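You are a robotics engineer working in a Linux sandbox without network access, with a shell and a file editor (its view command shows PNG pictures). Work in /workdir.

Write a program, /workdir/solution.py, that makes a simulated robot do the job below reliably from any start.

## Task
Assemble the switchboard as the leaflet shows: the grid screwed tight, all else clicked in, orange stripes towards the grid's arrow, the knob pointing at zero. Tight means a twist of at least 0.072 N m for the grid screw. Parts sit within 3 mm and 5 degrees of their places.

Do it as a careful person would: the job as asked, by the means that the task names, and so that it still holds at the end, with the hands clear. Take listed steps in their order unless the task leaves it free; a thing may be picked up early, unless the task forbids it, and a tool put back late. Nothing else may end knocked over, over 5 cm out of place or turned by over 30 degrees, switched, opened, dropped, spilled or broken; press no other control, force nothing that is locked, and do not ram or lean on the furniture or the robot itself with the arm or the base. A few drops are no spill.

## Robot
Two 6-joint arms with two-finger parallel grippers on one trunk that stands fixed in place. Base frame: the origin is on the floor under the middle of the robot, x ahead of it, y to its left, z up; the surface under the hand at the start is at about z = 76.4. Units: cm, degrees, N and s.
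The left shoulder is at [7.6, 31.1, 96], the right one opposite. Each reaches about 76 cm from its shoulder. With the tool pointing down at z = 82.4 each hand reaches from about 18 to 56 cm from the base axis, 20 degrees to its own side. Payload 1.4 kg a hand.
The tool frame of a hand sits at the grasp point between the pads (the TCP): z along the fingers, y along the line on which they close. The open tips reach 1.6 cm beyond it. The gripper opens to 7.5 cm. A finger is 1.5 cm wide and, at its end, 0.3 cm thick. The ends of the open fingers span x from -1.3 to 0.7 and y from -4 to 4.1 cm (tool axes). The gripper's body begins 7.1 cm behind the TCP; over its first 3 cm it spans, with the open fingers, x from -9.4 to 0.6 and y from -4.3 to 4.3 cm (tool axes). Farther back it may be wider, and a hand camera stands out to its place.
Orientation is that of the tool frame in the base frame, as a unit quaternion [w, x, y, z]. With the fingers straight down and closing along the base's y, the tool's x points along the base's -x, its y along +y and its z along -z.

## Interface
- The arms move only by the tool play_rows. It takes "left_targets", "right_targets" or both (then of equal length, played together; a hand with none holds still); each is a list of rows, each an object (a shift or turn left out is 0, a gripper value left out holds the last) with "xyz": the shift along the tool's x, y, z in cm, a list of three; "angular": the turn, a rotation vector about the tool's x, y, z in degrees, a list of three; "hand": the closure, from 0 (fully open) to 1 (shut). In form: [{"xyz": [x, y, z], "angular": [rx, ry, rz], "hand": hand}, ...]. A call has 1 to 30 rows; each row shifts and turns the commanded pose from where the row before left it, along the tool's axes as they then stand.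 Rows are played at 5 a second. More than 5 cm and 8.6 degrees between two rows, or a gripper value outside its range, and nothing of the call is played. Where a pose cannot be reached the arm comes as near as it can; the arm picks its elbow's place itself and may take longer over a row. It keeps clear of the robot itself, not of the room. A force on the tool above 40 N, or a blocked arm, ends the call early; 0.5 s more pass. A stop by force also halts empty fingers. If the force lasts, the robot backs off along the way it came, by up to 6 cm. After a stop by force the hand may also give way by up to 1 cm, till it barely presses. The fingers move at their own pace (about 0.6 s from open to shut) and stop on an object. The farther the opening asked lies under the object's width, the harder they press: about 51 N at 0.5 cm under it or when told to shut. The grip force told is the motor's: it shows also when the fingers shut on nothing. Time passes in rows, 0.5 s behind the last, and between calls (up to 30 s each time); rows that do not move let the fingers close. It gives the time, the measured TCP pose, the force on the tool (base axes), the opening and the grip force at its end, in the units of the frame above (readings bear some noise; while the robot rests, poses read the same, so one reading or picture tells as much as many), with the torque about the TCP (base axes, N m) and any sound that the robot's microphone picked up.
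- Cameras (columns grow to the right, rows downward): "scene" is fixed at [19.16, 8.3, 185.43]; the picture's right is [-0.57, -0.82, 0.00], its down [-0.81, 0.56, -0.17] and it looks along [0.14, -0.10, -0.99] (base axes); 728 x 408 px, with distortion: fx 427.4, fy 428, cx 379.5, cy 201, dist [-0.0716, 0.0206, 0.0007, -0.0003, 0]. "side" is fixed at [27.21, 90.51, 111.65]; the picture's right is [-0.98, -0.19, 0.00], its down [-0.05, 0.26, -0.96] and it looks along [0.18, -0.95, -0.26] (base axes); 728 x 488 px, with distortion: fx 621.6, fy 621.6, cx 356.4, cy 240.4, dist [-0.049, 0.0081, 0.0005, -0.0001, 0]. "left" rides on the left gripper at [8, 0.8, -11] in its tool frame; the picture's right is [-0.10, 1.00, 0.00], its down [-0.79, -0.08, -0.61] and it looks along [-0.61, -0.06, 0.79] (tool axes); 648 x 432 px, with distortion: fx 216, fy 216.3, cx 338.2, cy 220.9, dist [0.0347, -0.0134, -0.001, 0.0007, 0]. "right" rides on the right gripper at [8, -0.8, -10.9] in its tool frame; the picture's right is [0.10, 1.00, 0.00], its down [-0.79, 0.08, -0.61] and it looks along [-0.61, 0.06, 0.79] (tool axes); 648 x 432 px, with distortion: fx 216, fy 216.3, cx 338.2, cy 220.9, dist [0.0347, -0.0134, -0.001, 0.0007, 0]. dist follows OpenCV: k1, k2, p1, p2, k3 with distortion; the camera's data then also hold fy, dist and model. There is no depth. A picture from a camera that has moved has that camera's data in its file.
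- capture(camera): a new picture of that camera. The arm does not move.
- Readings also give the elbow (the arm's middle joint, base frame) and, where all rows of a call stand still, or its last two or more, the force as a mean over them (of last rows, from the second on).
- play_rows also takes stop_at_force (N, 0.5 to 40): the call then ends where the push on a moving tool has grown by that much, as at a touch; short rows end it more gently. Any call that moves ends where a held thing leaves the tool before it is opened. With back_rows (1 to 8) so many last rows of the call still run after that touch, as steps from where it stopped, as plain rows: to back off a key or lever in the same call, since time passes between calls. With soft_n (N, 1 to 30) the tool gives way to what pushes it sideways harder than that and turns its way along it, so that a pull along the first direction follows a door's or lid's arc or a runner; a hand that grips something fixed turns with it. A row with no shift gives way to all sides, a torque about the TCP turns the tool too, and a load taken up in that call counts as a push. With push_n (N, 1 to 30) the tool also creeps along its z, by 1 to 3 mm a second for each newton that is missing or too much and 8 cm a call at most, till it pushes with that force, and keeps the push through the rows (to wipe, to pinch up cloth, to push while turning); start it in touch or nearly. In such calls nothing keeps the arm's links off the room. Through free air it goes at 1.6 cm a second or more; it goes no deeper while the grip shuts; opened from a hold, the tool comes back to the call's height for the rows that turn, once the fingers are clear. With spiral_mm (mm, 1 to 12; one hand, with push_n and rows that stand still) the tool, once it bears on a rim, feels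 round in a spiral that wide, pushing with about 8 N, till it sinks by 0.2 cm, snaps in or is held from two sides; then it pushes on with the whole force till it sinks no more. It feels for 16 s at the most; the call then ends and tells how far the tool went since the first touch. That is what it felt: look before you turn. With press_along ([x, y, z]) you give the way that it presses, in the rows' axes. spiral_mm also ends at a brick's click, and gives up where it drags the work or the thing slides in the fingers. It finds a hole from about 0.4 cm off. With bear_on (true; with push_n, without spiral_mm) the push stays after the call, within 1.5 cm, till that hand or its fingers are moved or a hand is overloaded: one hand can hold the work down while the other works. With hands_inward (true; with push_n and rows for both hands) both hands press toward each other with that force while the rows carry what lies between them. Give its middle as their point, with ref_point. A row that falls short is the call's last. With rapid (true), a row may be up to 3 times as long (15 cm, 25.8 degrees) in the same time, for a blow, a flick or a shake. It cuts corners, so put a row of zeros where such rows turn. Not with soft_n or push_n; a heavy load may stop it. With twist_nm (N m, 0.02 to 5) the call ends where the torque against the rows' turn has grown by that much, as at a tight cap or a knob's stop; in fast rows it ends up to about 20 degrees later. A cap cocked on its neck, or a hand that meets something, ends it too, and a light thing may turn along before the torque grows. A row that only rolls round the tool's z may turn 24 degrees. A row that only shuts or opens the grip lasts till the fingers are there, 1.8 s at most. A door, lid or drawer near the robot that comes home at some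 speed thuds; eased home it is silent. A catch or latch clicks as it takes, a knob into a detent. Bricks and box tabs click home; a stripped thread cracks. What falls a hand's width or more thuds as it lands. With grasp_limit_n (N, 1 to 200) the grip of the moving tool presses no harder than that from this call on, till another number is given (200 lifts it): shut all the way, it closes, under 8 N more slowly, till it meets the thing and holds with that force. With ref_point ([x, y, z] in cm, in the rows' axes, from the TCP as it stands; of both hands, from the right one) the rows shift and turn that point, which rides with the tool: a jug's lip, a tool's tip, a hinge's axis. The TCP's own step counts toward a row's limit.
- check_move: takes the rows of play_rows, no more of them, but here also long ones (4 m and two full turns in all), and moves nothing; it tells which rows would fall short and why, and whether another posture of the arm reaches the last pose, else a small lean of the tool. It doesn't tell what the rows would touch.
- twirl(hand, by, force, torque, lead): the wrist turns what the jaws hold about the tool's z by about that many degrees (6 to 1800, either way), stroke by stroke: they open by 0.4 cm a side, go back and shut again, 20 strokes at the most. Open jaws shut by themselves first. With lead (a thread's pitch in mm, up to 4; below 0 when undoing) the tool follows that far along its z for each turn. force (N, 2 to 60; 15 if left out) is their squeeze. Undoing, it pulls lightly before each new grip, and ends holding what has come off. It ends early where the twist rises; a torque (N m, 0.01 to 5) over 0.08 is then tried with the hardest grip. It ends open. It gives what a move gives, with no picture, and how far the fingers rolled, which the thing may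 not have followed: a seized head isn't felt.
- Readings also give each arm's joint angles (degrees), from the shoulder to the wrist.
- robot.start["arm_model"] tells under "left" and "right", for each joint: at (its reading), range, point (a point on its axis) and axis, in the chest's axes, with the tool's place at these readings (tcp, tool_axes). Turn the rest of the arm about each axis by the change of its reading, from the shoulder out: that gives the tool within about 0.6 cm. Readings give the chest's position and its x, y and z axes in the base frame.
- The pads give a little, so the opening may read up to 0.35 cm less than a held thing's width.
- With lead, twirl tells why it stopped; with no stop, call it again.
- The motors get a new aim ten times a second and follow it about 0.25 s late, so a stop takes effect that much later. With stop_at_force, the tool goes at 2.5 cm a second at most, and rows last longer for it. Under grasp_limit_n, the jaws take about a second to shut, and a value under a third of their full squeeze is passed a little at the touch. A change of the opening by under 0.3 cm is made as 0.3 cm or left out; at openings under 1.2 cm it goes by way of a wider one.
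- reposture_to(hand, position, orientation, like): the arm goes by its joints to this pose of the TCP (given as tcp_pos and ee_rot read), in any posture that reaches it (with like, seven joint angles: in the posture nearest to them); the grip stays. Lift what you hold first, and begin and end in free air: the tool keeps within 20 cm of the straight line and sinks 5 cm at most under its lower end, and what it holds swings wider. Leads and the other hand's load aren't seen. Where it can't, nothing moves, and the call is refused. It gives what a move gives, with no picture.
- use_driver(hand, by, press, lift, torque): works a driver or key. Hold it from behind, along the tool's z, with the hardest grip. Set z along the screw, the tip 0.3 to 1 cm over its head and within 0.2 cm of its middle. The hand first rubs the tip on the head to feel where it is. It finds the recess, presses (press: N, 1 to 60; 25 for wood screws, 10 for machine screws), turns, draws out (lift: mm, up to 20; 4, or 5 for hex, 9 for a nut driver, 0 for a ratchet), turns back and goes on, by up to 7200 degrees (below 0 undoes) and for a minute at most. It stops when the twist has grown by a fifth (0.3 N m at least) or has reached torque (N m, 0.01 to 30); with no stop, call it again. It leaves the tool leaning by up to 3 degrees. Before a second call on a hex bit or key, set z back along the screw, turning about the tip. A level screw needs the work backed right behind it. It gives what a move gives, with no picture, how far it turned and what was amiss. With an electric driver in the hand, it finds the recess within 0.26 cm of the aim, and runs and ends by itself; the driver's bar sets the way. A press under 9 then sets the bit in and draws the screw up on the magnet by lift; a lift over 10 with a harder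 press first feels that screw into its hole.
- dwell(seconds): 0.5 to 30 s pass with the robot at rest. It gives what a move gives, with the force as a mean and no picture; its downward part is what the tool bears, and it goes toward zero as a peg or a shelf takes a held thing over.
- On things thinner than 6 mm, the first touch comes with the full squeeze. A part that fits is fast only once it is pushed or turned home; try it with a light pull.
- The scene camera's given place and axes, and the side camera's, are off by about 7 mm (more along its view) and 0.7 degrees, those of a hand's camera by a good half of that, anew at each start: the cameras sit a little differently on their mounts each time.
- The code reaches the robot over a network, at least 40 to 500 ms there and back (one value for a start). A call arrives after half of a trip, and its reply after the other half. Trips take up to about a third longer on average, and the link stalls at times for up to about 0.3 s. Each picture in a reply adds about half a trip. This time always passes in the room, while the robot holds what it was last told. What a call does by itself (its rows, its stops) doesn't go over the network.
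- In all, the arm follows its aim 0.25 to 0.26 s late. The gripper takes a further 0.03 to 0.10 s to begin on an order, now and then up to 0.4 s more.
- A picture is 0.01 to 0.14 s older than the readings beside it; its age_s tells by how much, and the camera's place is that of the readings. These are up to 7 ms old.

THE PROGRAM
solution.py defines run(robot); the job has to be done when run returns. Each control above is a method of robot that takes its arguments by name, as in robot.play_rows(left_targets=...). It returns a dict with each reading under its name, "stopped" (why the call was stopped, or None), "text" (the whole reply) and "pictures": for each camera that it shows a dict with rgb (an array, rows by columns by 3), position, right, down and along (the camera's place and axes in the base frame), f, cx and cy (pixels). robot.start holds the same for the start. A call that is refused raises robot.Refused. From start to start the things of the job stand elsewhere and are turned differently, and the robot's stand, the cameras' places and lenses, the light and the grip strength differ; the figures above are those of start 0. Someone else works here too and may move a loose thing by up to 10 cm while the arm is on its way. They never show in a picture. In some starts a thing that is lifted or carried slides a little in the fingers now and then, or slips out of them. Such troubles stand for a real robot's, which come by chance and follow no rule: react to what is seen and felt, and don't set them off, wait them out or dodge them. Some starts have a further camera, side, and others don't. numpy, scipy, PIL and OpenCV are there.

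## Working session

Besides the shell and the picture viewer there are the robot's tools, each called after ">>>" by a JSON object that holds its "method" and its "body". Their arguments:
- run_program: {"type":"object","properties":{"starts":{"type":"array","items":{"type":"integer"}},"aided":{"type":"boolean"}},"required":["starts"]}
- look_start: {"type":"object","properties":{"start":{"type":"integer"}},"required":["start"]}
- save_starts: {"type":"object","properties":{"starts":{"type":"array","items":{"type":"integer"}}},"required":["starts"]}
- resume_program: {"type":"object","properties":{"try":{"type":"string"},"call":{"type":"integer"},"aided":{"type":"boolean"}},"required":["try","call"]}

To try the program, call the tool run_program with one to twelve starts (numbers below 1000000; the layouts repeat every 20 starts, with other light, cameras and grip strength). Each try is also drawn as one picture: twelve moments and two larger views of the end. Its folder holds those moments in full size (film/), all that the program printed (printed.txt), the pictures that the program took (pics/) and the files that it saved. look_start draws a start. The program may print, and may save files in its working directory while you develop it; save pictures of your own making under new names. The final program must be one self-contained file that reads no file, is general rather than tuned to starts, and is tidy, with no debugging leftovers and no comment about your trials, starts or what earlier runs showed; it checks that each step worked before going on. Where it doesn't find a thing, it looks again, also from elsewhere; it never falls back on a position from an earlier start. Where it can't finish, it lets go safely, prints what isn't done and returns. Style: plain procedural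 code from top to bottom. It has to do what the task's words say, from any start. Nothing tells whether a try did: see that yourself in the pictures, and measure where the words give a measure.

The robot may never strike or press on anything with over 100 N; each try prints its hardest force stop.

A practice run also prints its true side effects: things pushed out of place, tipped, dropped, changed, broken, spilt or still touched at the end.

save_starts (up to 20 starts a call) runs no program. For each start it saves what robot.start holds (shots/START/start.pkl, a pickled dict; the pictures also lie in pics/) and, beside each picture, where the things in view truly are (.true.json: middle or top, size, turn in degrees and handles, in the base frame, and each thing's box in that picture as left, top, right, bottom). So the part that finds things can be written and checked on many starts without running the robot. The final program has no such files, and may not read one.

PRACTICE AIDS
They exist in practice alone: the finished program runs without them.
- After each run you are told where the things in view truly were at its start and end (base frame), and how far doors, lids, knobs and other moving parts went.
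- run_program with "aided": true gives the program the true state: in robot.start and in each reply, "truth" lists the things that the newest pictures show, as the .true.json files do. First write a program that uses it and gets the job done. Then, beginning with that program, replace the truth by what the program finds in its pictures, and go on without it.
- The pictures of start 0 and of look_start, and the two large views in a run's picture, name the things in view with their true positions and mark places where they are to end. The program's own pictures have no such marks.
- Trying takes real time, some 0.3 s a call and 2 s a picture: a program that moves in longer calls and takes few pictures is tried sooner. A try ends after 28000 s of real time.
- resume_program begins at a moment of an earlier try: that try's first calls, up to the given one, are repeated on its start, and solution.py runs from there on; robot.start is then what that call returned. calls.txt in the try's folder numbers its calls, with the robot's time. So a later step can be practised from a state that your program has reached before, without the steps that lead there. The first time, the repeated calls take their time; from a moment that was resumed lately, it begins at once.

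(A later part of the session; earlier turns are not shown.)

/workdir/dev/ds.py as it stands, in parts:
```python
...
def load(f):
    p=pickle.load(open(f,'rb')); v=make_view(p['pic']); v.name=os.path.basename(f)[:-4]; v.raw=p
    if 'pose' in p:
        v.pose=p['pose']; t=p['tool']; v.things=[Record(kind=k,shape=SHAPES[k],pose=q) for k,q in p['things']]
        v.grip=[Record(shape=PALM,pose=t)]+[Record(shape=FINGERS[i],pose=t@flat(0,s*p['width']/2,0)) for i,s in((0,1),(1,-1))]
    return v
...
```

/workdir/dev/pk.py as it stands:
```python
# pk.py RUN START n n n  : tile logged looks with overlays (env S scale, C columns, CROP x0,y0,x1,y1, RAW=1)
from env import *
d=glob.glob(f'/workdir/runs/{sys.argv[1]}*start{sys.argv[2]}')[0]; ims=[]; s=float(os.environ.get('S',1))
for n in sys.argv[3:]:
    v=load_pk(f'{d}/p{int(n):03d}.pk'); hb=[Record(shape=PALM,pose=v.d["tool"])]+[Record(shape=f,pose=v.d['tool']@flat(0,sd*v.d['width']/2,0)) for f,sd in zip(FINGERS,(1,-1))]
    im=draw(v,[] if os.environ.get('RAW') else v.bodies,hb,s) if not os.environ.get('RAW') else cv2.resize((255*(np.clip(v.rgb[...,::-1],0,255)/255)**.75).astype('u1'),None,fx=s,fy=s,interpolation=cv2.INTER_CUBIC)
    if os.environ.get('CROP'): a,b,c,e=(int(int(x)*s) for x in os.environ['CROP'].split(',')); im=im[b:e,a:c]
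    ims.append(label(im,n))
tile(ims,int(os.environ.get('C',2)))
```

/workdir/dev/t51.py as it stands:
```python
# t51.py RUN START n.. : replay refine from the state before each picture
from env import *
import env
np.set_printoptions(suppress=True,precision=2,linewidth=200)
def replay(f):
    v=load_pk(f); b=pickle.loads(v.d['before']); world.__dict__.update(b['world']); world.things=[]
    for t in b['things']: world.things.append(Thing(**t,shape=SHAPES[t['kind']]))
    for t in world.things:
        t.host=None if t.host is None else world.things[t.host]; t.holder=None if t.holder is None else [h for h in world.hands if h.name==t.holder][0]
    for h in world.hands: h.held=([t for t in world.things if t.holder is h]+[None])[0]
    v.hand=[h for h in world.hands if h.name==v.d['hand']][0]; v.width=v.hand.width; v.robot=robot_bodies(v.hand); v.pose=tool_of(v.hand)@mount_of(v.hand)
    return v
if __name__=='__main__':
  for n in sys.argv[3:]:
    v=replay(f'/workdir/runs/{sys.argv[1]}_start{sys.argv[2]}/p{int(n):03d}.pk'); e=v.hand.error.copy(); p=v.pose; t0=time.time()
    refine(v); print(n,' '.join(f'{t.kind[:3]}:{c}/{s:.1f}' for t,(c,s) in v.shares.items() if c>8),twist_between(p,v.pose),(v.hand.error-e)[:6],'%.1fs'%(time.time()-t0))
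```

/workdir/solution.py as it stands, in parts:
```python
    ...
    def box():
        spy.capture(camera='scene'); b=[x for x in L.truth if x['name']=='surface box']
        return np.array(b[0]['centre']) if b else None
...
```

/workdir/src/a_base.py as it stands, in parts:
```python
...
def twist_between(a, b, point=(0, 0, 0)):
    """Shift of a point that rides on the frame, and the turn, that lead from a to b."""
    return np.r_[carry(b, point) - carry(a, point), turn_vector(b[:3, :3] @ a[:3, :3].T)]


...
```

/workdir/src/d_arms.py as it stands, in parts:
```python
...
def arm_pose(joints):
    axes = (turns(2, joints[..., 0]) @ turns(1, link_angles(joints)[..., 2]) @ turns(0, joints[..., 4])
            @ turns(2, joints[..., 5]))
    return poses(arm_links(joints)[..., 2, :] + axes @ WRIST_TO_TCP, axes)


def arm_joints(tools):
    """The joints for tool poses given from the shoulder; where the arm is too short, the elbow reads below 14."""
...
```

```bash
cd /workdir/dev; cat > t80.py <<'E'
from env import *
np.set_printoptions(suppress=True,linewidth=200,precision=2)
R=pickle.load(open('/workdir/runs/041_start7/R.pk','rb'))
def jac(q):
    T=arm_pose(q); return np.array([twist_between(T,arm_pose(q+.01*e))/.01 for e in np.eye(6)]).T
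for r in R:
    sh=r['sh']; q=arm_joints(inv(sh)@r['read']); J=jac(q)
    tau=J[:3].T@r['F']*(180/np.pi)/100+J[3:].T@r['T']
    tz=J[2]*(180/np.pi)
    if r['tag'][1]=='rows':
        dq=q-arm_joints(inv(sh)@r['cmd'])
        if r['tag'][2]=='free' or r['tag'][2]%2: print(r['tag'],'F',r['F'].round(),'dq',dq,'tau',tau,'K',(tau/np.radians(dq)).round(), *(['arms',tz] if r['tag'][2]=='free' else []))
print(R[12]['text'])
E
python3 t80.py
```

```text
(0, 'rows', 'free') F [0. 0. 0.] dq [ 0.01 -0.17 -0.25  0.32  0.02 -0.19] tau [ 0.03 -0.17 -0.09  0.02 -0.04 -0.  ] K [ 245.   57.   20.    4. -119.    0.] arms [  0.   -39.1  -23.3   -0.99   0.25  -0.05]
(0, 'rows', 1) F [-0.  1.  0.] dq [-0.04  0.22 -0.08 -0.03  0.04  0.07] tau [ 0.05  0.04  0.23  0.21 -0.02  0.02] K [ -74.   10. -163. -367.  -23.   15.]
(0, 'rows', 3) F [-2.  2. 16.] dq [-0.03 -0.57 -0.12  0.8   0.04  0.08] tau [ 0.22 -5.66 -2.47  0.58 -0.05  0.04] K [-463.  571. 1203.   42.  -61.   25.]
(0, 'rows', 5) F [-3.  3. 30.] dq [-0.06 -1.29 -0.27  1.82 -0.03  0.03] tau [  0.2  -10.7   -4.82   0.92  -0.02   0.01] K [-205.  476. 1033.   29.   25.   29.]
(1, 'rows', 'free') F [-1.  0.  0.] dq [ 0.27 -0.06  0.02 -0.05  0.01  0.3 ] tau [-0.11 -0.05  0.09  0.08  0.07 -0.03] K [-24.  42. 285. -95. 352.  -5.] arms [  0.   -39.15 -28.29  -9.32  -0.26  -0.04]
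(1, 'rows', 1) F [-0. -0.  0.] dq [-0.19  0.25 -0.31  0.18 -0.03 -0.06] tau [-0.1  -0.21 -0.13 -0.06  0.06  0.01] K [  30.  -48.   24.  -20. -108.   -5.]
(1, 'rows', 3) F [-2.  1.  3.] dq [-0.23  0.05 -0.38 -0.04 -0.09 -0.05] tau [-0.15 -0.89 -0.13  0.11  0.06 -0.01] K [   38. -1047.    20.  -174.   -41.    10.]
(1, 'rows', 5) F [-1.  1.  8.] dq [-0.27 -0.07 -0.6  -2.37 -0.17 -0.02] tau [ 0.02 -3.07 -1.7  -0.56  0.02  0.01] K [  -4. 2520.  162.   14.   -6.  -25.]
(1, 'rows', 7) F [-4.  2. 15.] dq [-0.27 -0.58 -0.73 -3.71 -0.41 -0.08] tau [-0.08 -5.55 -2.52 -0.79 -0.01 -0.  ] K [ 18. 544. 198.  12.   1.   3.]
(1, 'rows', 9) F [-3.  2. 17.] dq [-0.23 -0.57 -0.7  -6.69 -0.58 -0.13] tau [ 0.21 -6.42 -3.29 -1.34 -0.17  0.02] K [-51. 648. 270.  11.  17.  -9.]
(1, 'rows', 11) F [ 0.  0. 14.] dq [-0.29 -0.55 -1.02 -8.9  -0.55 -0.27] tau [ 0.11 -6.21 -4.19 -1.99 -0.08 -0.02] K [-22. 652. 236.  13.   9.   5.]
(1, 'rows', 13) F [-0. -0. 16.] dq [ -0.32  -0.71  -1.03 -11.    -0.53  -0.38] tau [-0.08 -7.18 -4.76 -2.36 -0.02 -0.04] K [ 15. 583. 265.  12.   2.   7.]
(3, 'rows', 'free') F [0. 0. 0.] dq [-0.07  0.15 -0.25  0.17 -0.09 -0.24] tau [ 0.05 -0.08 -0.1  -0.04  0.03  0.03] K [-39. -30.  22. -13. -17.  -8.] arms [  0.   -44.29 -30.35 -10.39  -1.69   1.85]
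(3, 'rows', 1) F [-0.  0.  0.] dq [-0.02 -0.25  0.06  0.05  0.02 -0.09] tau [ 0.07 -0.03  0.01  0.02 -0.03 -0.06] K [-223.    6.    9.   26.  -85.   35.]
(3, 'rows', 3) F [ 0. -0.  1.] dq [-0.12 -0.3   0.2  -0.02 -0.02 -0.13] tau [-0.1  -0.5  -0.4  -0.17  0.01  0.04] K [  46.   96. -115.  444.  -26.  -19.]
(3, 'rows', 5) F [-1.  0.  5.] dq [ 0.01 -0.62  0.1  -1.74 -0.28 -0.03] tau [-0.15 -2.16 -1.09 -0.34 -0.06  0.06] K [-936.  200. -649.   11.   12. -102.]
(3, 'rows', 7) F [-3.  2. 11.] dq [ 0.03 -0.82 -0.2  -3.2  -0.39  0.43] tau [-0.27 -4.7  -2.15 -0.68 -0.13  0.12] K [-515.  328.  618.   12.   19.   16.]
(3, 'rows', 9) F [-5.  2. 16.] dq [ 0.04 -1.18 -0.09 -5.01 -0.61  1.21] tau [-0.69 -6.73 -2.92 -1.02 -0.1   0.17] K [-995.  328. 1810.   12.   10.    8.]
(3, 'rows', 11) F [-5.  2. 18.] dq [ 0.09 -1.36 -0.15 -6.76 -0.68  1.64] tau [-0.64 -7.37 -3.34 -1.32 -0.17  0.25] K [-414.  311. 1296.   11.   14.    9.]
(3, 'rows', 13) F [-11.   5.  26.] dq [-0.11 -1.61 -0.38 -7.34 -1.17  1.78] tau [ -0.99 -10.3   -3.61  -1.36  -0.25   0.28] K [503. 366. 537.  11.  12.   9.]
(4, 'rows', 'free') F [0. 0. 0.] dq [ 0.11 -0.49  0.99 -0.87  0.23 -0.4 ] tau [ 0.04 -0.21 -0.13 -0.02  0.03 -0.03] K [19. 25. -7.  1.  8.  4.] arms [  0.   -48.01 -27.51  -3.79   5.78   0.03]
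(4, 'rows', 1) F [ 0. -0.  1.] dq [-0.04  0.35 -0.64  0.5  -0.11 -0.05] tau [-0.04 -0.27 -0.17 -0.03  0.06  0.  ] K [ 59. -44.  15.  -3. -33.  -0.]
(4, 'rows', 3) F [-1.  2.  8.] dq [-0.02 -0.28 -0.72  0.83  0.42 -0.11] tau [ 0.75 -3.79 -1.75  0.05  0.25 -0.04] K [-1993.   778.   139.     4.    35.    19.]
(4, 'rows', 5) F [-1.  3. 13.] dq [-0.03 -0.69 -0.89 -0.17  1.74 -0.33] tau [ 0.99 -5.95 -2.69  0.08  0.52 -0.07] K [-2089.   494.   172.   -29.    17.    11.]
(4, 'rows', 7) F [-2.  5. 21.] dq [ 0.11 -1.19 -0.88 -0.94  3.15 -0.42] tau [ 1.31 -9.4  -4.39 -0.07  0.93 -0.09] K [660. 451. 285.   5.  17.  12.]
(4, 'rows', 9) F [-4.  8. 28.] dq [ 0.34 -1.39 -1.53 -0.17  4.27 -0.37] tau [  2.23 -12.42  -5.45   0.18   1.2   -0.17] K [373. 510. 204. -60.  16.  26.]
(4, 'rows', 11) F [-3.  7. 27.] dq [ 0.2  -1.58 -1.39 -2.44  5.76 -0.57] tau [  1.89 -12.64  -5.87  -0.33   1.47  -0.05] K [543. 458. 242.   8.  15.   5.]
(4, 'rows', 13) F [-1.  1. 24.] dq [ 0.04 -1.52 -1.46 -7.74  6.69  0.39] tau [  0.15 -12.08  -6.7   -1.57   1.67   0.06] K [217. 455. 263.  12.  14.   9.]
time: 28.5
left_tcp_pos: [39.55, 6.77, 78.92]
left_ee_rot: [0.103, 0.259, 0.96, -0.033]
left_ft_force: [-1.6, 1.6, 18.6]
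left_mean force: [-1.81, 1.36, 19.16]
left_torque: [0.0, 0.03, 0.02]
left_width: 0.0
left_grip_force: 44.3
left_joint angles: [34.4, 38.6, 0.0, 97.0, 32.0, 90.3, 4.2]
left_elbow: [21.2, 19.6, 116.59]
right_tcp_pos: [26.53, -6.8, 99.52]
right_ee_rot: [0.001, -0.001, 1.0, -0.001]
right_ft_force: [-0.9, -0.3, -0.7]
right_mean force: [-0.18, 0.19, -0.14]
right_torque: [-0.02, 0.02, 0.02]
right_width: 7.49
right_grip_force: 0.1
right_joint angles: [43.0, 15.2, 0.0, 83.9, 80.9, 90.1, 42.9]
right_elbow: [12.51, -23.87, 121.51]
left joints allow a turn about the tool's z of: [120.0, -110.0]
chest position: [-0.02, 0.0, 96.0]
chest axes: [[1.0, 0.0, 0.0003], [0.0, 1.0, 0.0], [-0.0003, 0.0, 1.0]]
```

```bash
cd /workdir; for s in $(ls -d runs/040_start* | sed 's/.*start//'); do echo "== $s: $(W=200 ./sec 040 $s plate | grep -E 'press|line_up|plan |FIT plate ->|click_in|take False|inspect False' | sed -E 's/^c[0-9]+ +//; s/press 4 False F \[[^]]*\] h /h/; s/line_up (True|False) off \[([^]]*)\].*/LU(\2)/; s/plan (left|right) (HOME|stage) cost ([0-9.]+) tilt [0-9]+ hold ([0-9]+).*/P\1-\2-hold\4/; s/press ([0-9]+) (True|False) F.*/p\1\2/; s/ TRUE.*//' | tr '\n' ' ' | cut -c1-700)"; done; grep -h -A1 'press 30 False.* z ' runs/040_start*/log.txt | grep -c 'click_in True'; grep -h -c 'click_in True' runs/040_start*/log.txt | tr '\n' ' '
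```

```text
== 10: Pright-HOME-hold6 LU(0.01 -0.05 2.3 0.11 0.08 -0.12) h0.79 h0.66 h0.78 h0.75 h0.75 h0.67 LU(0.02 -0.07 2.28 -0.01 0.02 -0.19) h0.71 h0.72 h0.77 h0.70 h0.74 h0.67 LU(-0.04 -0.01 2.31 0.02 0.04 -0.11) h0.74 h0.67 h0.69 h0.70 h0.77 h0.74 
== 11: Pright-HOME-hold12 LU(0.37 -0.14 2.39 -1.79 -1.23 0.52) Pright-HOME-hold12 LU(0.39 -0.05 2.36 -2.15 -1.01 0.25) Pright-HOME-hold18 LU(0.25 -0.08 2.44 -1.16 -1.24 -0.15) Pright-HOME-hold12 LU(0.31 -0.12 2.46 -0.86 -1.05 0.19) 
== 12: Pright-HOME-hold0 LU(0.02 -0.02 2.35 0.04 0.06 -0.03) h0.40 p30True click_in True FIT plate -> True cpu 185 
== 13: Pright-stage-hold18 Pright-HOME-hold18 LU(0.06 -0. 2.32 -0.03 -0.21 -0.22) h0.62 h0.59 h0.67 h0.35 p30True click_in True FIT plate -> True cpu 156 
== 14: Pright-HOME-hold6 LU(0.03 -0. 2.26 -0.1 -0.08 -0.2) h0.73 h0.76 h0.57 h0.30 p30True click_in True FIT plate -> True cpu 133 
== 16: Pright-HOME-hold6 LU(0.06 -0.04 2.35 -0.03 -0.3 -0.27) h0.47 h0.82 h0.80 h0.44 p19True click_in True FIT plate -> True cpu 160 
== 17: Pright-HOME-hold6 LU(-0.04 -0.06 2.26 -0.07 0.07 0.21) h0.71 h0.78 h0.70 h0.73 h0.75 h0.67 LU(-0.04 -0.05 2.28 -0.06 -0.06 0.06) h0.39 p30True click_in True FIT plate -> True cpu 151 
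== 18: inspect False plate[48.1, -33.2, 78.8] yaw 0 tilt 0 inspect False plate[48.2, -33.2, 78.8] yaw 0 tilt 0 inspect False plate[48.2, -33.2, 78.7] yaw 0 tilt 0 inspect False plate[48.2, -33.2, 78.7] yaw 0 tilt 0 inspect False plate[48.2, -33.3, 78.7] yaw 0 tilt 0 FIT plate -> False cpu 159 
== 22: inspect False plate[58.7, -37.4, 78.7] yaw 1 tilt 0 inspect False plate[58.8, -37.4, 78.8] yaw 1 tilt 0 Pright-HOME-hold6 LU(0.04 0.01 2.27 -0.13 -0.08 0.14) h0.68 h0.64 h0.71 h0.39 p30True click_in True FIT plate -> True cpu 156 
== 5: Pright-HOME-hold6 LU(-0.03 -0.09 2.19 -0.02 0.15 -0.08) h0.80 h0.78 h0.42 p30True click_in True FIT plate -> True cpu 159 
== 6: Pright-HOME-hold6 take False w 0.0 g 40.1 moved [0.03 -0.05 -0.5 -0.23 0.04 -0.02] inspect False plate[53.5, -22.9, 78.8] yaw 0 tilt 0 Pright-HOME-hold12 LU(0. 0.02 2.21 0.05 0.06 0.18) h0.69 h0.34 p30True click_in True FIT plate -> True cpu 172 
== 7: Pright-HOME-hold6 LU(0.03 -0.09 2.3 -0.2 -0.18 -0.22) h0.94 h0.96 h0.90 h0.90 h0.89 h0.89 LU(0.03 0.02 2.27 0.13 -0.11 -0.04) h0.87 h0.92 h0.89 h0.83 h0.93 h0.86 LU(0.06 -0.09 2.25 -0.27 0.09 -0.45) h0.93 h0.93 h0.85 h0.90 
1
5 6 5 7 5 5 6 4 6 7 5 4 
```

```bash
cd /workdir; for s in 5 6 7 10 12 13 14 16 17 22; do echo "== $s"; W=200 ./sec 040 $s plate | grep -E 'line_up|put_home' | sed -E 's/^c[0-9]+ +//' | cut -c1-130; done; W=170 ./sec 040 11 plate | head -32
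```

```text
== 5
line_up True off [-0.03 -0.09 2.19 -0.02 0.15 -0.08] TRUE d[-0.07 -0.04 -0.1] yaw -1 tilt 0
put_home True off [-0. 0. 0. -0. 0. -0.] TRUE d[0.11 0.07 0.19] yaw -1 tilt 0
== 6
line_up True off [0. 0.02 2.21 0.05 0.06 0.18] TRUE d[-0.02 0.09 -0.06] yaw 3 tilt 0
put_home True off [0. 0. 0. 0. 0. 0.] TRUE d[-0.01 0. 0.15] yaw 3 tilt 0
== 7
line_up True off [0.03 -0.09 2.3 -0.2 -0.18 -0.22] TRUE d[0.06 -0.09 -0.05] yaw -1 tilt 0
line_up True off [0.03 0.02 2.27 0.13 -0.11 -0.04] TRUE d[0.06 -0.11 -0.01] yaw -1 tilt 0
line_up True off [0.06 -0.09 2.25 -0.27 0.09 -0.45] TRUE d[0.03 -0.13 -0.09] yaw -2 tilt 0
== 10
line_up True off [0.01 -0.05 2.3 0.11 0.08 -0.12] TRUE d[-0.06 -0.08 -0.12] yaw 18 tilt 0
line_up True off [0.02 -0.07 2.28 -0.01 0.02 -0.19] TRUE d[0.02 -0.07 -0.11] yaw 18 tilt 0
line_up True off [-0.04 -0.01 2.31 0.02 0.04 -0.11] TRUE d[-0.01 -0.04 -0.04] yaw 18 tilt 0
== 12
line_up True off [0.02 -0.02 2.35 0.04 0.06 -0.03] TRUE d[-0.01 -0.09 -0.07] yaw 0 tilt 0
put_home True off [0. -0. 0. -0. 0. 0.] TRUE d[0.11 -0.02 0.19] yaw 0 tilt 0
== 13
line_up True off [0.06 -0. 2.32 -0.03 -0.21 -0.22] TRUE d[0.02 0.12 -0.1] yaw 2 tilt 0
put_home True off [0. -0. 0. 0. -0. 0.] TRUE d[-0.02 0.02 0.13] yaw 2 tilt 0
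== 14
line_up True off [0.03 -0. 2.26 -0.1 -0.08 -0.2] TRUE d[0.01 -0. -0.05] yaw -6 tilt 0
put_home True off [0. -0. 0. 0. 0. 0.] TRUE d[0.05 -0.1 0.11] yaw -6 tilt 0
== 16
line_up True off [0.06 -0.04 2.35 -0.03 -0.3 -0.27] TRUE d[-0.05 0.02 -0.07] yaw 3 tilt 0
put_home True off [0. 0. 0. -0. -0. -0.] TRUE d[0.1 0.09 0.18] yaw 3 tilt 0
== 17
line_up True off [-0.04 -0.06 2.26 -0.07 0.07 0.21] TRUE d[-0.02 -0.04 -0.11] yaw 5 tilt 0
line_up True off [-0.04 -0.05 2.28 -0.06 -0.06 0.06] TRUE d[-0.02 0.05 -0.13] yaw 4 tilt 0
put_home True off [0. 0. 0. -0. 0. -0.] TRUE d[-0.05 -0.01 0.15] yaw 4 tilt 0
== 22
line_up True off [0.04 0.01 2.27 -0.13 -0.08 0.14] TRUE d[0. 0.02 -0.13] yaw -1 tilt 0
put_home True off [0. 0. 0. 0. -0. 0.] TRUE d[0.04 -0.07 0.14] yaw -1 tilt 0
c820 FIT plate
c822 afresh box [-0.05 0.15 -0. 0.01 0. -0.02] 53/0.63
c824 inspect True plate[47.4, -15.0, 78.8] yaw -2 tilt 0 TRUE d[-0.23 -0.1 -0.03] yaw -2 tilt 0
c824 plan right HOME cost 1.3 tilt 12 hold 12 w1.4 open 3.0 pad [0.4 1.22] away [0. 0. 3.5]
c834 afresh board [0. 0.23 0. -0. -0. 0.03] 50/1.00
c834 take True w 1.51 g 50.8 slip [0.04 0.01 -0.05 0.23 -0.05 0.32] TRUE d[-0.19 -0. -0.05] yaw -2 tilt 0
c849 line_up False off [0.37 -0.14 2.39 -1.79 -1.23 0.52] TRUE d[-0.05 -0.04 -0.05] yaw 1 tilt 3
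c849 put_home False off [0.37 -0.14 2.39 -1.79 -1.23 0.52] TRUE d[-0.05 -0.04 -0.05] yaw 1 tilt 3
c856 set_down plate[37.1, -13.5, 78.6] yaw 1 tilt 0
c860 inspect True plate[37.2, -13.6, 78.8] yaw 1 tilt 1 TRUE d[-0.2 -0.07 -0.08] yaw 1 tilt 0
c860 plan right HOME cost 1.3 tilt 11 hold 12 w1.4 open 3.0 pad [0.4 1.22] away [0. 0. 3.5]
c870 take True w 1.51 g 51.2 slip [-0.06 0.01 -0.07 -0.06 -0.24 -0.08] TRUE d[-0.19 -0.01 -0.14] yaw 1 tilt 0
c882 afresh plate [0. -0.03 -0.02 -1.64 -0.5 0.22] 322/0.60
c885 afresh plate [0.04 -0.04 0.03 -3.56 -0.46 0.28] 316/0.70
c885 line_up False off [0.39 -0.05 2.36 -2.15 -1.01 0.25] TRUE d[-0.07 -0.05 -0.01] yaw 1 tilt 3
c885 put_home False off [0.39 -0.05 2.36 -2.15 -1.01 0.25] TRUE d[-0.07 -0.05 -0.01] yaw 1 tilt 3
c892 set_down plate[37.1, -13.5, 78.6] yaw 1 tilt 0
c896 inspect True plate[37.0, -13.7, 78.8] yaw 1 tilt 0 TRUE d[-0.25 -0.13 -0.06] yaw 1 tilt 0
c896 plan right HOME cost 1.6 tilt 18 hold 18 w1.4 open 3.0 pad [0.4 1.22] away [0. 0. 3.5]
c907 take True w 1.51 g 51.3 slip [0.05 0.01 -0.12 -0.37 0.09 0.19] TRUE d[-0.23 0.09 -0.04] yaw 1 tilt 0
c909 . p213 r pla:350/0.5 
c919 . p216 r pla:334/0.6 reg:40/0.4 
c922 afresh plate [-0. -0.02 0.01 -1.45 -0.91 -0.28] 342/0.65
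c922 line_up False off [0.25 -0.08 2.44 -1.16 -1.24 -0.15] TRUE d[-0.03 -0.01 0.01] yaw 0 tilt 2
c922 put_home False off [0.25 -0.08 2.44 -1.16 -1.24 -0.15] TRUE d[-0.03 -0.01 0.01] yaw 0 tilt 2
c929 set_down plate[37.1, -13.5, 78.6] yaw 1 tilt 0
c933 inspect True plate[37.2, -13.6, 78.8] yaw 1 tilt 0 TRUE d[-0.25 -0.06 -0.06] yaw 0 tilt 0
c933 plan right HOME cost 1.2 tilt 12 hold 12 w1.4 open 3.0 pad [0.4 1.22] away [0. 0. 3.5]
c942 take True w 1.51 g 51.0 slip [0.01 0. -0.06 -0.08 -0.11 -0.11] TRUE d[-0.24 0.07 -0.05] yaw 0 tilt 0
c957 line_up False off [0.31 -0.12 2.46 -0.86 -1.05 0.19] TRUE d[-0.09 -0.06 -0.] yaw 2 tilt 2
```

```bash
cd /workdir; W=200 ./sec 040 11 plate | sed -n '6,8p'; grep -E 'AUDIT|FIT .* ->' runs/040_start11/log.txt | cut -c1-250; sed -n '/FIT plate/,$p' runs/040_start11/log.txt | sed -n '1,22p' | cut -c1-150; cd dev; S=1.3 C=2 python3 pk.py 040 11 207 208
```

```text
c834 take True w 1.51 g 50.8 slip [0.04 0.01 -0.05 0.23 -0.05 0.32] TRUE d[-0.19 -0. -0.05] yaw -2 tilt 0
c849 line_up False off [0.37 -0.14 2.39 -1.79 -1.23 0.52] TRUE d[-0.05 -0.04 -0.05] yaw 1 tilt 3
c849 put_home False off [0.37 -0.14 2.39 -1.79 -1.23 0.52] TRUE d[-0.05 -0.04 -0.05] yaw 1 tilt 3
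  150 c82   FIT grid -> True cpu 29
  196 c107  FIT screw -> True cpu 38
  378 c182  FIT screw -> False cpu 91
  699 c319  FIT rocker -> True cpu 100
  770 c364  FIT rocker -> True cpu 106
  817 c393  FIT rocker -> True cpu 110
 1007 c528  FIT rocker -> True cpu 119
 1107 c581  FIT fuse -> True cpu 137
 1321 c703  FIT indicator -> True cpu 163
 1382 c738  FIT socket -> True cpu 168
 1459 c789  FIT regulator -> True cpu 174
 1520 c820  FIT knob -> True cpu 186
 1804 c1001 FIT plate -> False cpu 251
 1807 c1003 AUDIT plate [  2.11 -22.54  -3.1 ] yaw 1.0 tilt 0 scr? rocker [0.16 0.13 0.  ] yaw 1.0 tilt 0 indicator [ 0.11  0.13 -0.05] yaw 1.0 tilt 0
 1520 c820  FIT plate
 1522 c822      afresh box [-0.05  0.15 -0.    0.01  0.   -0.02] 53/0.63
 1522 c822      . p186 r  
 1525 c824      . p187 r  
 1525 c824    inspect True plate[47.4, -15.0, 78.8] yaw -2 tilt 0  TRUE d[-0.23 -0.1  -0.03] yaw -2 tilt 0
 1525 c824    plan right HOME cost 1.3 tilt 12 hold 12 w1.4 open 3.0 pad [0.4  1.22] away [0.  0.  3.5]
 1534 c827      . p188 r  
 1538 c829      . p189 r  
 1545 c834      afresh board [ 0.    0.23  0.   -0.   -0.    0.03] 50/1.00
 1545 c834      . p190 r pla:325/0.9 
 1545 c834    take True w 1.51 g 50.8 slip [ 0.04  0.01 -0.05  0.23 -0.05  0.32]  TRUE d[-0.19 -0.   -0.05] yaw -2 tilt 0
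 1549 c836        . p191 r pla:339/0.6 
 1555 c840        . p192 r pla:322/0.6 
 1559 c843        . p193 r pla:324/0.6 
 1563 c846        . p194 r pla:314/0.6 
 1567 c849        . p195 r pla:321/0.7 
 1567 c849      line_up False off [ 0.37 -0.14  2.39 -1.79 -1.23  0.52]  TRUE d[-0.05 -0.04 -0.05] yaw 1 tilt 3
 1567 c849    put_home False off [ 0.37 -0.14  2.39 -1.79 -1.23  0.52]  TRUE d[-0.05 -0.04 -0.05] yaw 1 tilt 3
 1574 c852      . p196 r pla:330/0.9 
 1580 c856    set_down plate[37.1, -13.5, 78.6] yaw 1 tilt 0
 1582 c858      . p197 r  
 1585 c860      . p198 r  
```

View /workdir/v/t.png

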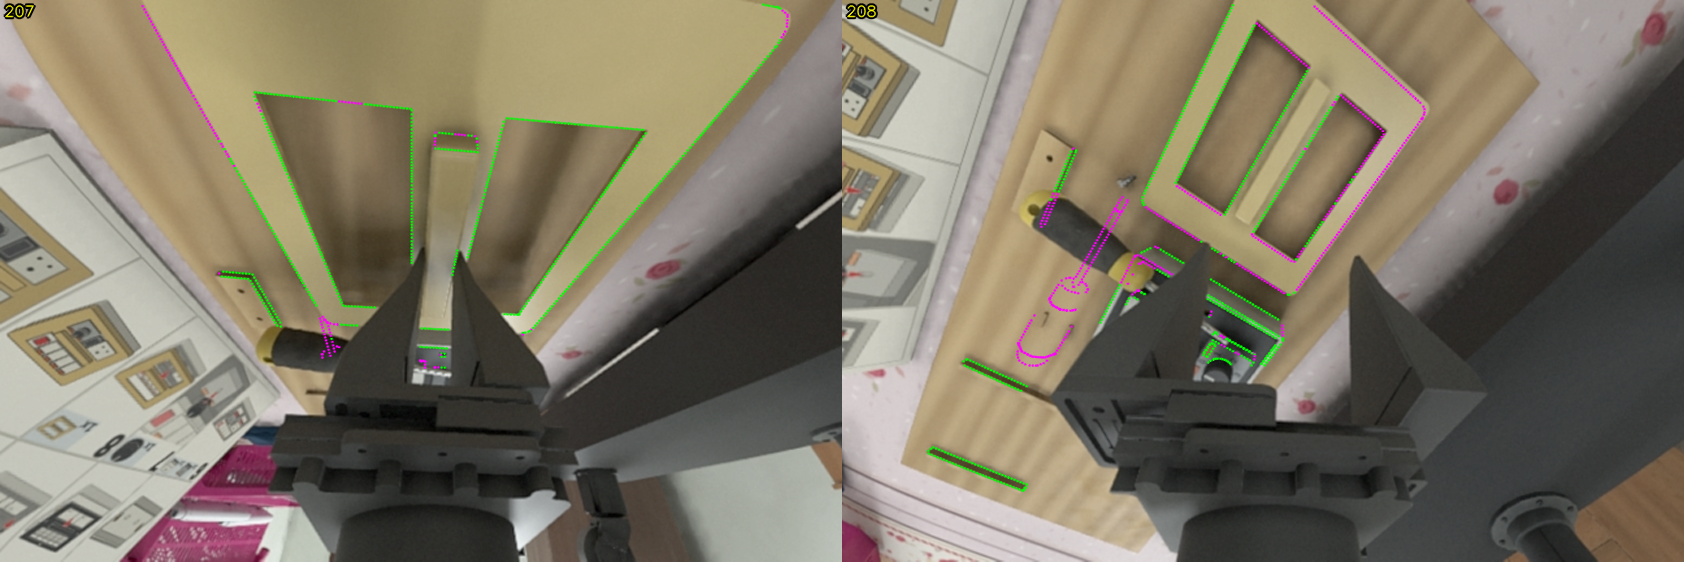

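```bash
cd /workdir; for s in 10 16; do for k in 0 1; do echo "== $s $k"; W=150 ./sec 040 $s screw $k | grep -E 'plan |take |felt|line_up|press|put_home|refit' | tail -9 | sed -E 's/^c[0-9]+ +//'; done; done
```

```text
== 10 0
plan left HOME cost 2.3 tilt 18 hold 18 w1.3 open 2.9 pad [0.15 1.35] away [0. 0. 3.5]
take True w 1.28 g 57.3 slip [-0. -0.01 0. 0.14 -0.06 0.12] TRUE d[-0.01 -0.05 -0.08] yaw 0 tilt 0
line_up True off [0.08 -0.01 0.92 -0.01 -0.26 0.28] TRUE d[0.03 0.01 0.04] yaw 1 tilt 0
press 4 False F [0. -0. 3.] h 0.02
== 10 1
press 4 False F [-1. 1. 4.] h 0.50
press 4 False F [-1. 0. 4.] h 0.49
press 4 False F [-1. -0. 4.] h 0.47
press 4 False F [-1. 0. 4.] h 0.49
press 4 False F [-1. 0. 3.] h 0.48
press 4 False F [-1. 0. 3.] h 0.46
press 4 False F [-1. 1. 4.] h 0.51
press 8 spiral_mm False F [-0. 0. 8.] h 0.53
refit 0.84 cov 86 [0.01 -0.01 0.05 0. 0. 0.]
== 16 0
plan left HOME cost 1.3 tilt 12 hold 12 w1.3 open 2.9 pad [0.15 1.35] away [0. 0. 3.5]
take True w 1.3 g 56.0 slip [0.03 -0. -0.03 -0.02 -0.07 -0.13] TRUE d[-0.11 -0.05 0.03] yaw 4 tilt 0
line_up True off [0.07 -0.11 0.97 -0.18 -0.15 -0.02] TRUE d[0.03 -0.09 -0.01] yaw 4 tilt 0
press 4 False F [-0. -1. 3.] h 0.05
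== 16 1
take True w 0.78 g 56.1 slip [-0.05 0. -0.06 0. 0.23 0.] TRUE d[-0.54 0.13 -0.04] yaw -45 tilt 78
refit 0.87 cov 79 [-0.02 -0.03 0.04 0. 0. 0.]
press 4 False F [-0. 1. 2.] h 0.53
felt TRUE d[0.01 0.01 -0.06] yaw 123 tilt 5
refit 0.85 cov 81 [0.02 0. 0. 0. 0. 0.]
refit 0.87 cov 85 [-0. -0.01 0.01 0. 0. 0.]
line_up True off [0. 0.1 1.07 0.21 0.08 0.17] TRUE d[-0.07 -0.01 0.] yaw 123 tilt 4
press 4 False F [0. 1. 3.] h 0.37
put_home True off [0. -0. -0. 0. -0. -0.] TRUE d[7.18 2.87 -3.42] yaw 13 tilt 78
```

```bash
cd /workdir; for s in 5 6 7 10 11 12 13 14 16 17 18 22; do echo "== $s: $(sed -n '/FIT screw/,/TIGHTEN\|FIT rocker/p' runs/040_start$s/log.txt | sed '/FIT rocker/q' | grep -E 'press|line_up|plan |FIT screw ->|take False|inspect False|put_home True' | sed -E 's/^ *[0-9]+ c[0-9]+ +//; s/press 4 False F \[[^]]*\] h /h/; s/line_up (True|False) off.*/LU\1/; s/plan (left|right) (HOME|stage) cost ([0-9.]+) tilt ([0-9]+) hold ([0-9]+).*pad \[([^]]*)\].*/P\2-t\4-hold\5-(\6)/; s/press ([0-9]+) .* h /p\1:/; s/put_home True.*TRUE d/OUT/; s/ TRUE.*//; s/FIT screw -> (True|False).*/=>\1 |/; s/ yaw.*//; s/take False.*/takeX/; s/inspect False.*/inspX/' | tr '\n' ' ' | tr -s ' ' | cut -c1-620)"; done
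```

```text
== 5: PHOME-t46-hold28-(0.52 1.42) h0.82 LUTrue h0.13 OUT[-0.13 0.1 0.02] =>True | PHOME-t20-hold20-(0.1 1.08) h0.78 LUTrue h0.17 OUT[-0.2 0.09 0.02] =>True | 
== 6: Pstage-t43-hold136-(0.4 1.22) PHOME-t51-hold28-(0.52 1.42) h0.69 LUTrue h0.23 OUT[0.05 0.06 0. ] =>True | plan NONE plan NONE plan NONE plan NONE plan NONE =>False | 
== 7: PHOME-t32-hold32-(0.1 1.08) h0.77 LUTrue h0.15 OUT[ 0.01 -0.09 0.01] =>True | PHOME-t31-hold32-(0.1 1.08) h0.71 LUTrue h0.18 OUT[ 0.01 0.03 -0.01] =>True | 
== 10: Pstage-t41-hold72-(0.52 1.42) PHOME-t49-hold32-(0.52 1.42) h0.68 LUTrue h0.50 h0.49 h0.47 h0.49 h0.48 h0.46 h0.51 p8:0.53 h0.83 LUTrue h0.45 h0.48 h0.78 h0.80 h0.81 h0.81 h0.80 p8:0.52 h0.80 LUTrue h0.53 h0.53 h0.49 h0.49 h0.51 h0.51 h0.51 p8:0.59 PHOME-t49-hold28-(0.52 1.42) h0.57 LUTrue h0.32 OUT[0.08 0.12 0.01] =>True | Pstage-t15-hold76-(0.52 1.42) PHOME-t50-hold28-(0.52 1.42) h0.75 LUTrue h0.33 OUT[-1. 15.7 0.02] =>True | 
== 11: PHOME-t20-hold20-(0.1 1.08) h0.73 LUTrue h0.16 OUT[-0.1 -0.1 0.03] =>True | PHOME-t44-hold36-(0.52 1.42) takeX Pstage-t34-hold112-(0.52 1.42) PHOME-t40-hold40-(0.52 1.42) LUFalse inspX inspX =>False | 
== 12: Pstage-t38-hold116-(0.52 1.42) PHOME-t49-hold28-(0.4 1.22) h0.82 LUTrue h0.15 OUT[0.02 0.06 0.01] =>True | PHOME-t20-hold20-(0.1 1.08) h0.69 LUTrue h0.08 OUT[-0.01 0.08 0.01] =>True | 
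== 13: PHOME-t36-hold36-(0.1 1.08) h0.73 LUTrue h0.09 OUT[-0.11 -0.05 -0. ] =>True | PHOME-t35-hold0-(0.1 1.08) takeX plan NONE Pstage-t20-hold56-(0.52 1.42) takeX inspX inspX =>False | 
== 14: PHOME-t28-hold28-(0.1 1.08) h0.70 LUTrue h0.76 h0.15 OUT[ 0.02 -0.01 -0.02] =>True | PHOME-t32-hold32-(0.1 1.08) LUFalse h0.69 LUTrue h0.21 OUT[-0.01 -0.08 0.03] =>True | 
== 16: Pstage-t24-hold100-(0.15 1.35) PHOME-t49-hold32-(0.52 1.42) h0.53 LUTrue h0.37 OUT[ 7.18 2.87 -3.42] =>True | Pstage-t17-hold92-(0.15 1.35) takeX Pstage-t21-hold96-(0.15 1.35) PHOME-t45-hold32-(0.52 1.42) h0.72 LUTrue h0.19 OUT[-0.06 0.07 0.02] =>True | 
== 17: PHOME-t20-hold20-(0.1 1.08) h0.68 LUTrue h0.07 OUT[-0.1 -0.06 -0.02] =>True | PHOME-t16-hold16-(0.1 1.08) h0.79 LUTrue h0.07 OUT[-0. -0.05 0.02] =>True | 
== 18: PHOME-t16-hold16-(0.1 1.08) h0.70 LUTrue h0.17 OUT[0.1 0.06 0.01] =>True | PHOME-t20-hold20-(0.1 1.08) h0.73 LUTrue h0.22 OUT[0.01 0.08 0.03] =>True | 
== 22: PHOME-t20-hold20-(0.1 1.08) h0.81 LUTrue h0.09 OUT[-0.2 -0.02 0.02] =>True | PHOME-t20-hold20-(0.1 1.08) h0.68 LUTrue h0.16 OUT[ 0.01 0.1 -0.01] =>True | 
```

```bash
cd /workdir; cp -r src /tmp/src_040
cd dev; cat ed.py; cat t75.py; ./../fn screw_at offers_at | head -90
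```

```text
def sub(f,a,b,n=1):
    f='/workdir/src/'+f if '/' not in f else f
    s=open(f).read(); assert s.count(a)>=1,(f,a); open(f,'w').write(s.replace(a,b,n))
def func(f,name,new):
    import re
    f='/workdir/src/'+f; s=open(f).read(); m=re.search(r'^def %s\(.*?(?=^\n\n|\Z)'%name,s,re.S|re.M); assert m,name
    open(f,'w').write(s[:m.start()]+new.strip('\n')+'\n'+s[m.end():])
from t51 import *
v=replay('/workdir/runs/040_start6/p049.pk'); part=[t for t in things_of('screw') if t.host is None][0]; board=world.things[0]
print(carry(inv(board.pose),middle_of(part)),inv(board.pose)[:3,:3]@part.pose[:3,2], board.pose[:3,3],yaw_of(board.pose))
grips=grips_of('screw'); held=np.array([g.tool for g in grips]); turned=poses(np.zeros(3),turns(2,np.arange(0,360,15))); heights=relief(obstacles(part),BENCH,60,.6); R=[]
floor=min(carry(part.pose,part.shape.corners)[:,2].min(),BOARD_Z); print(floor)
for hand in world.hands:
  for skew in range(-110,115,10):
    pivot=carry(part.pose,grips[0].centre); frames=nudged(part.pose,np.r_[0,0,0,0,0,skew],pivot)@turned; level=np.argsort(np.abs(frames[:,2,1]))[:2]; tools=frames[level,None]@held
    picks=ease(hand,tools,floor,heights,1.5)+[g.cost for g in grips]
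    for s,g in np.argwhere(np.isfinite(picks)):
        t=tools[s,g]; R.append((min(clearance(hand,t[None],w,obstacles(part))[0] for w in (grips[g].width,grips[g].width+.9)),hand.name,skew,grips[g].width,round(angle_between(t[:3,2],-UP)),round(yaw_of(t)),round(float(joint_room(joints_for(hand,t)))),carry(inv(grips[g].tool),grips[g].centre)[[0,2]].round(2).tolist(),
          [round(clearance(hand,t[None],grips[g].width+.9,[b])[0],2) for b in (board,TABLE,scenery()[-1])]))
print(len(R)); [print(np.round(r[0],2),*r[1:]) for r in sorted(R,key=lambda r:-r[0])[:10]]
def screw_at(seed, evidences, height_at):
    """The screw that best fits the grey outlines near the seed: lying, on its head, leaning, or in the strip."""
    patches, steps, starts, found = grey_patches(seed, evidences, 1.2), np.linspace(-0.7, 0.7, 6), [], []
    for tilt, lowest, leeway in ((78, 0, 2), (180, 0, 2), (40, -0.6, 15), (115, 0.6, 15)):
        states = lattice(seed[0] + steps, seed[1] + steps, [0], [tilt], range(0, 360, 360 if tilt == 180 else 20))
        states[:, 2] = height_at(screw_frames(states) @ (0, 0, lowest, 1))
        misses = screw_misfit(screw_frames(states), np.zeros((1, 2 * len(patches))), patches)
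        in_leaflet = gaps(screw_frames(states)[:, :3] @ (0, 0, -0.8, 1), scenery()[-1:]) < -0.25
        starts.append((states[((misses ** 2).sum(1) + 1e4 * in_leaflet).argmin()], (1, 1, 0.06, leeway, 50), 1 + leeway / 70))
    starts += [(np.r_[hole, 0, 0], (0.12, 0.12, 0.05, 1, 1), 0.7)
               for hole in carry(world.things[0].pose, STRIP_HOLES) if norm(hole - seed) < 1.3]
    for start, doubts, odds in starts:
        found.append(fit_screw(lambda states: screw_frames(start + states * doubts), np.zeros(5), patches, 0.06))
        found[-1].cost *= odds
    return min(found, key=lambda each: each.cost)

def offers_at(seed, wanted, evidences, bodies, hunches=()):
    """The best pose near the seed for each of the wanted kinds, from the pictures that show the most there.
    Hunches are bodies whose poses are tried as well."""
    probe = Record(shape=SHAPES["knob"], pose=pose(seed))
    near = [each for each in evidences if in_picture(each.view, carry(inv(each.view.pose), seed), -20)]
    near = sorted(near, key=lambda each: -np.count_nonzero(each.gains[STEEL].ravel()[covered_by(probe, each)[0]]))[:3]
    if not near:
        return []
    height_at = relief([body for body in bodies if body is not SHELF], seed,
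                       2 + 1.8 * max(body.shape.radius for body in wanted), 0.2)
    if wanted[0].kind == "screw":
        return [offer for offer in [screw_at(seed, near, height_at)] if convincing(offer) and offer.second > 15]
    offers = [offer for body in {body.kind: body for body in wanted}.values()
              for offer in best_poses(body, seed, near, height_at) if offer.total > 0.2 * offer.covered]
    least = 0.5 * max((offer.total for offer in offers), default=0)
    offers = [offer for offer in offers if offer.total > least]
    offers += [Record(kind=body.kind, shape=body.shape, pose=body.pose, covered=exact_support(body, near)[1]) for body in hunches]
    return [offer for offer in (turned_right(offer, near, bodies, height_at) for offer in offers) if convincing(offer)]
```

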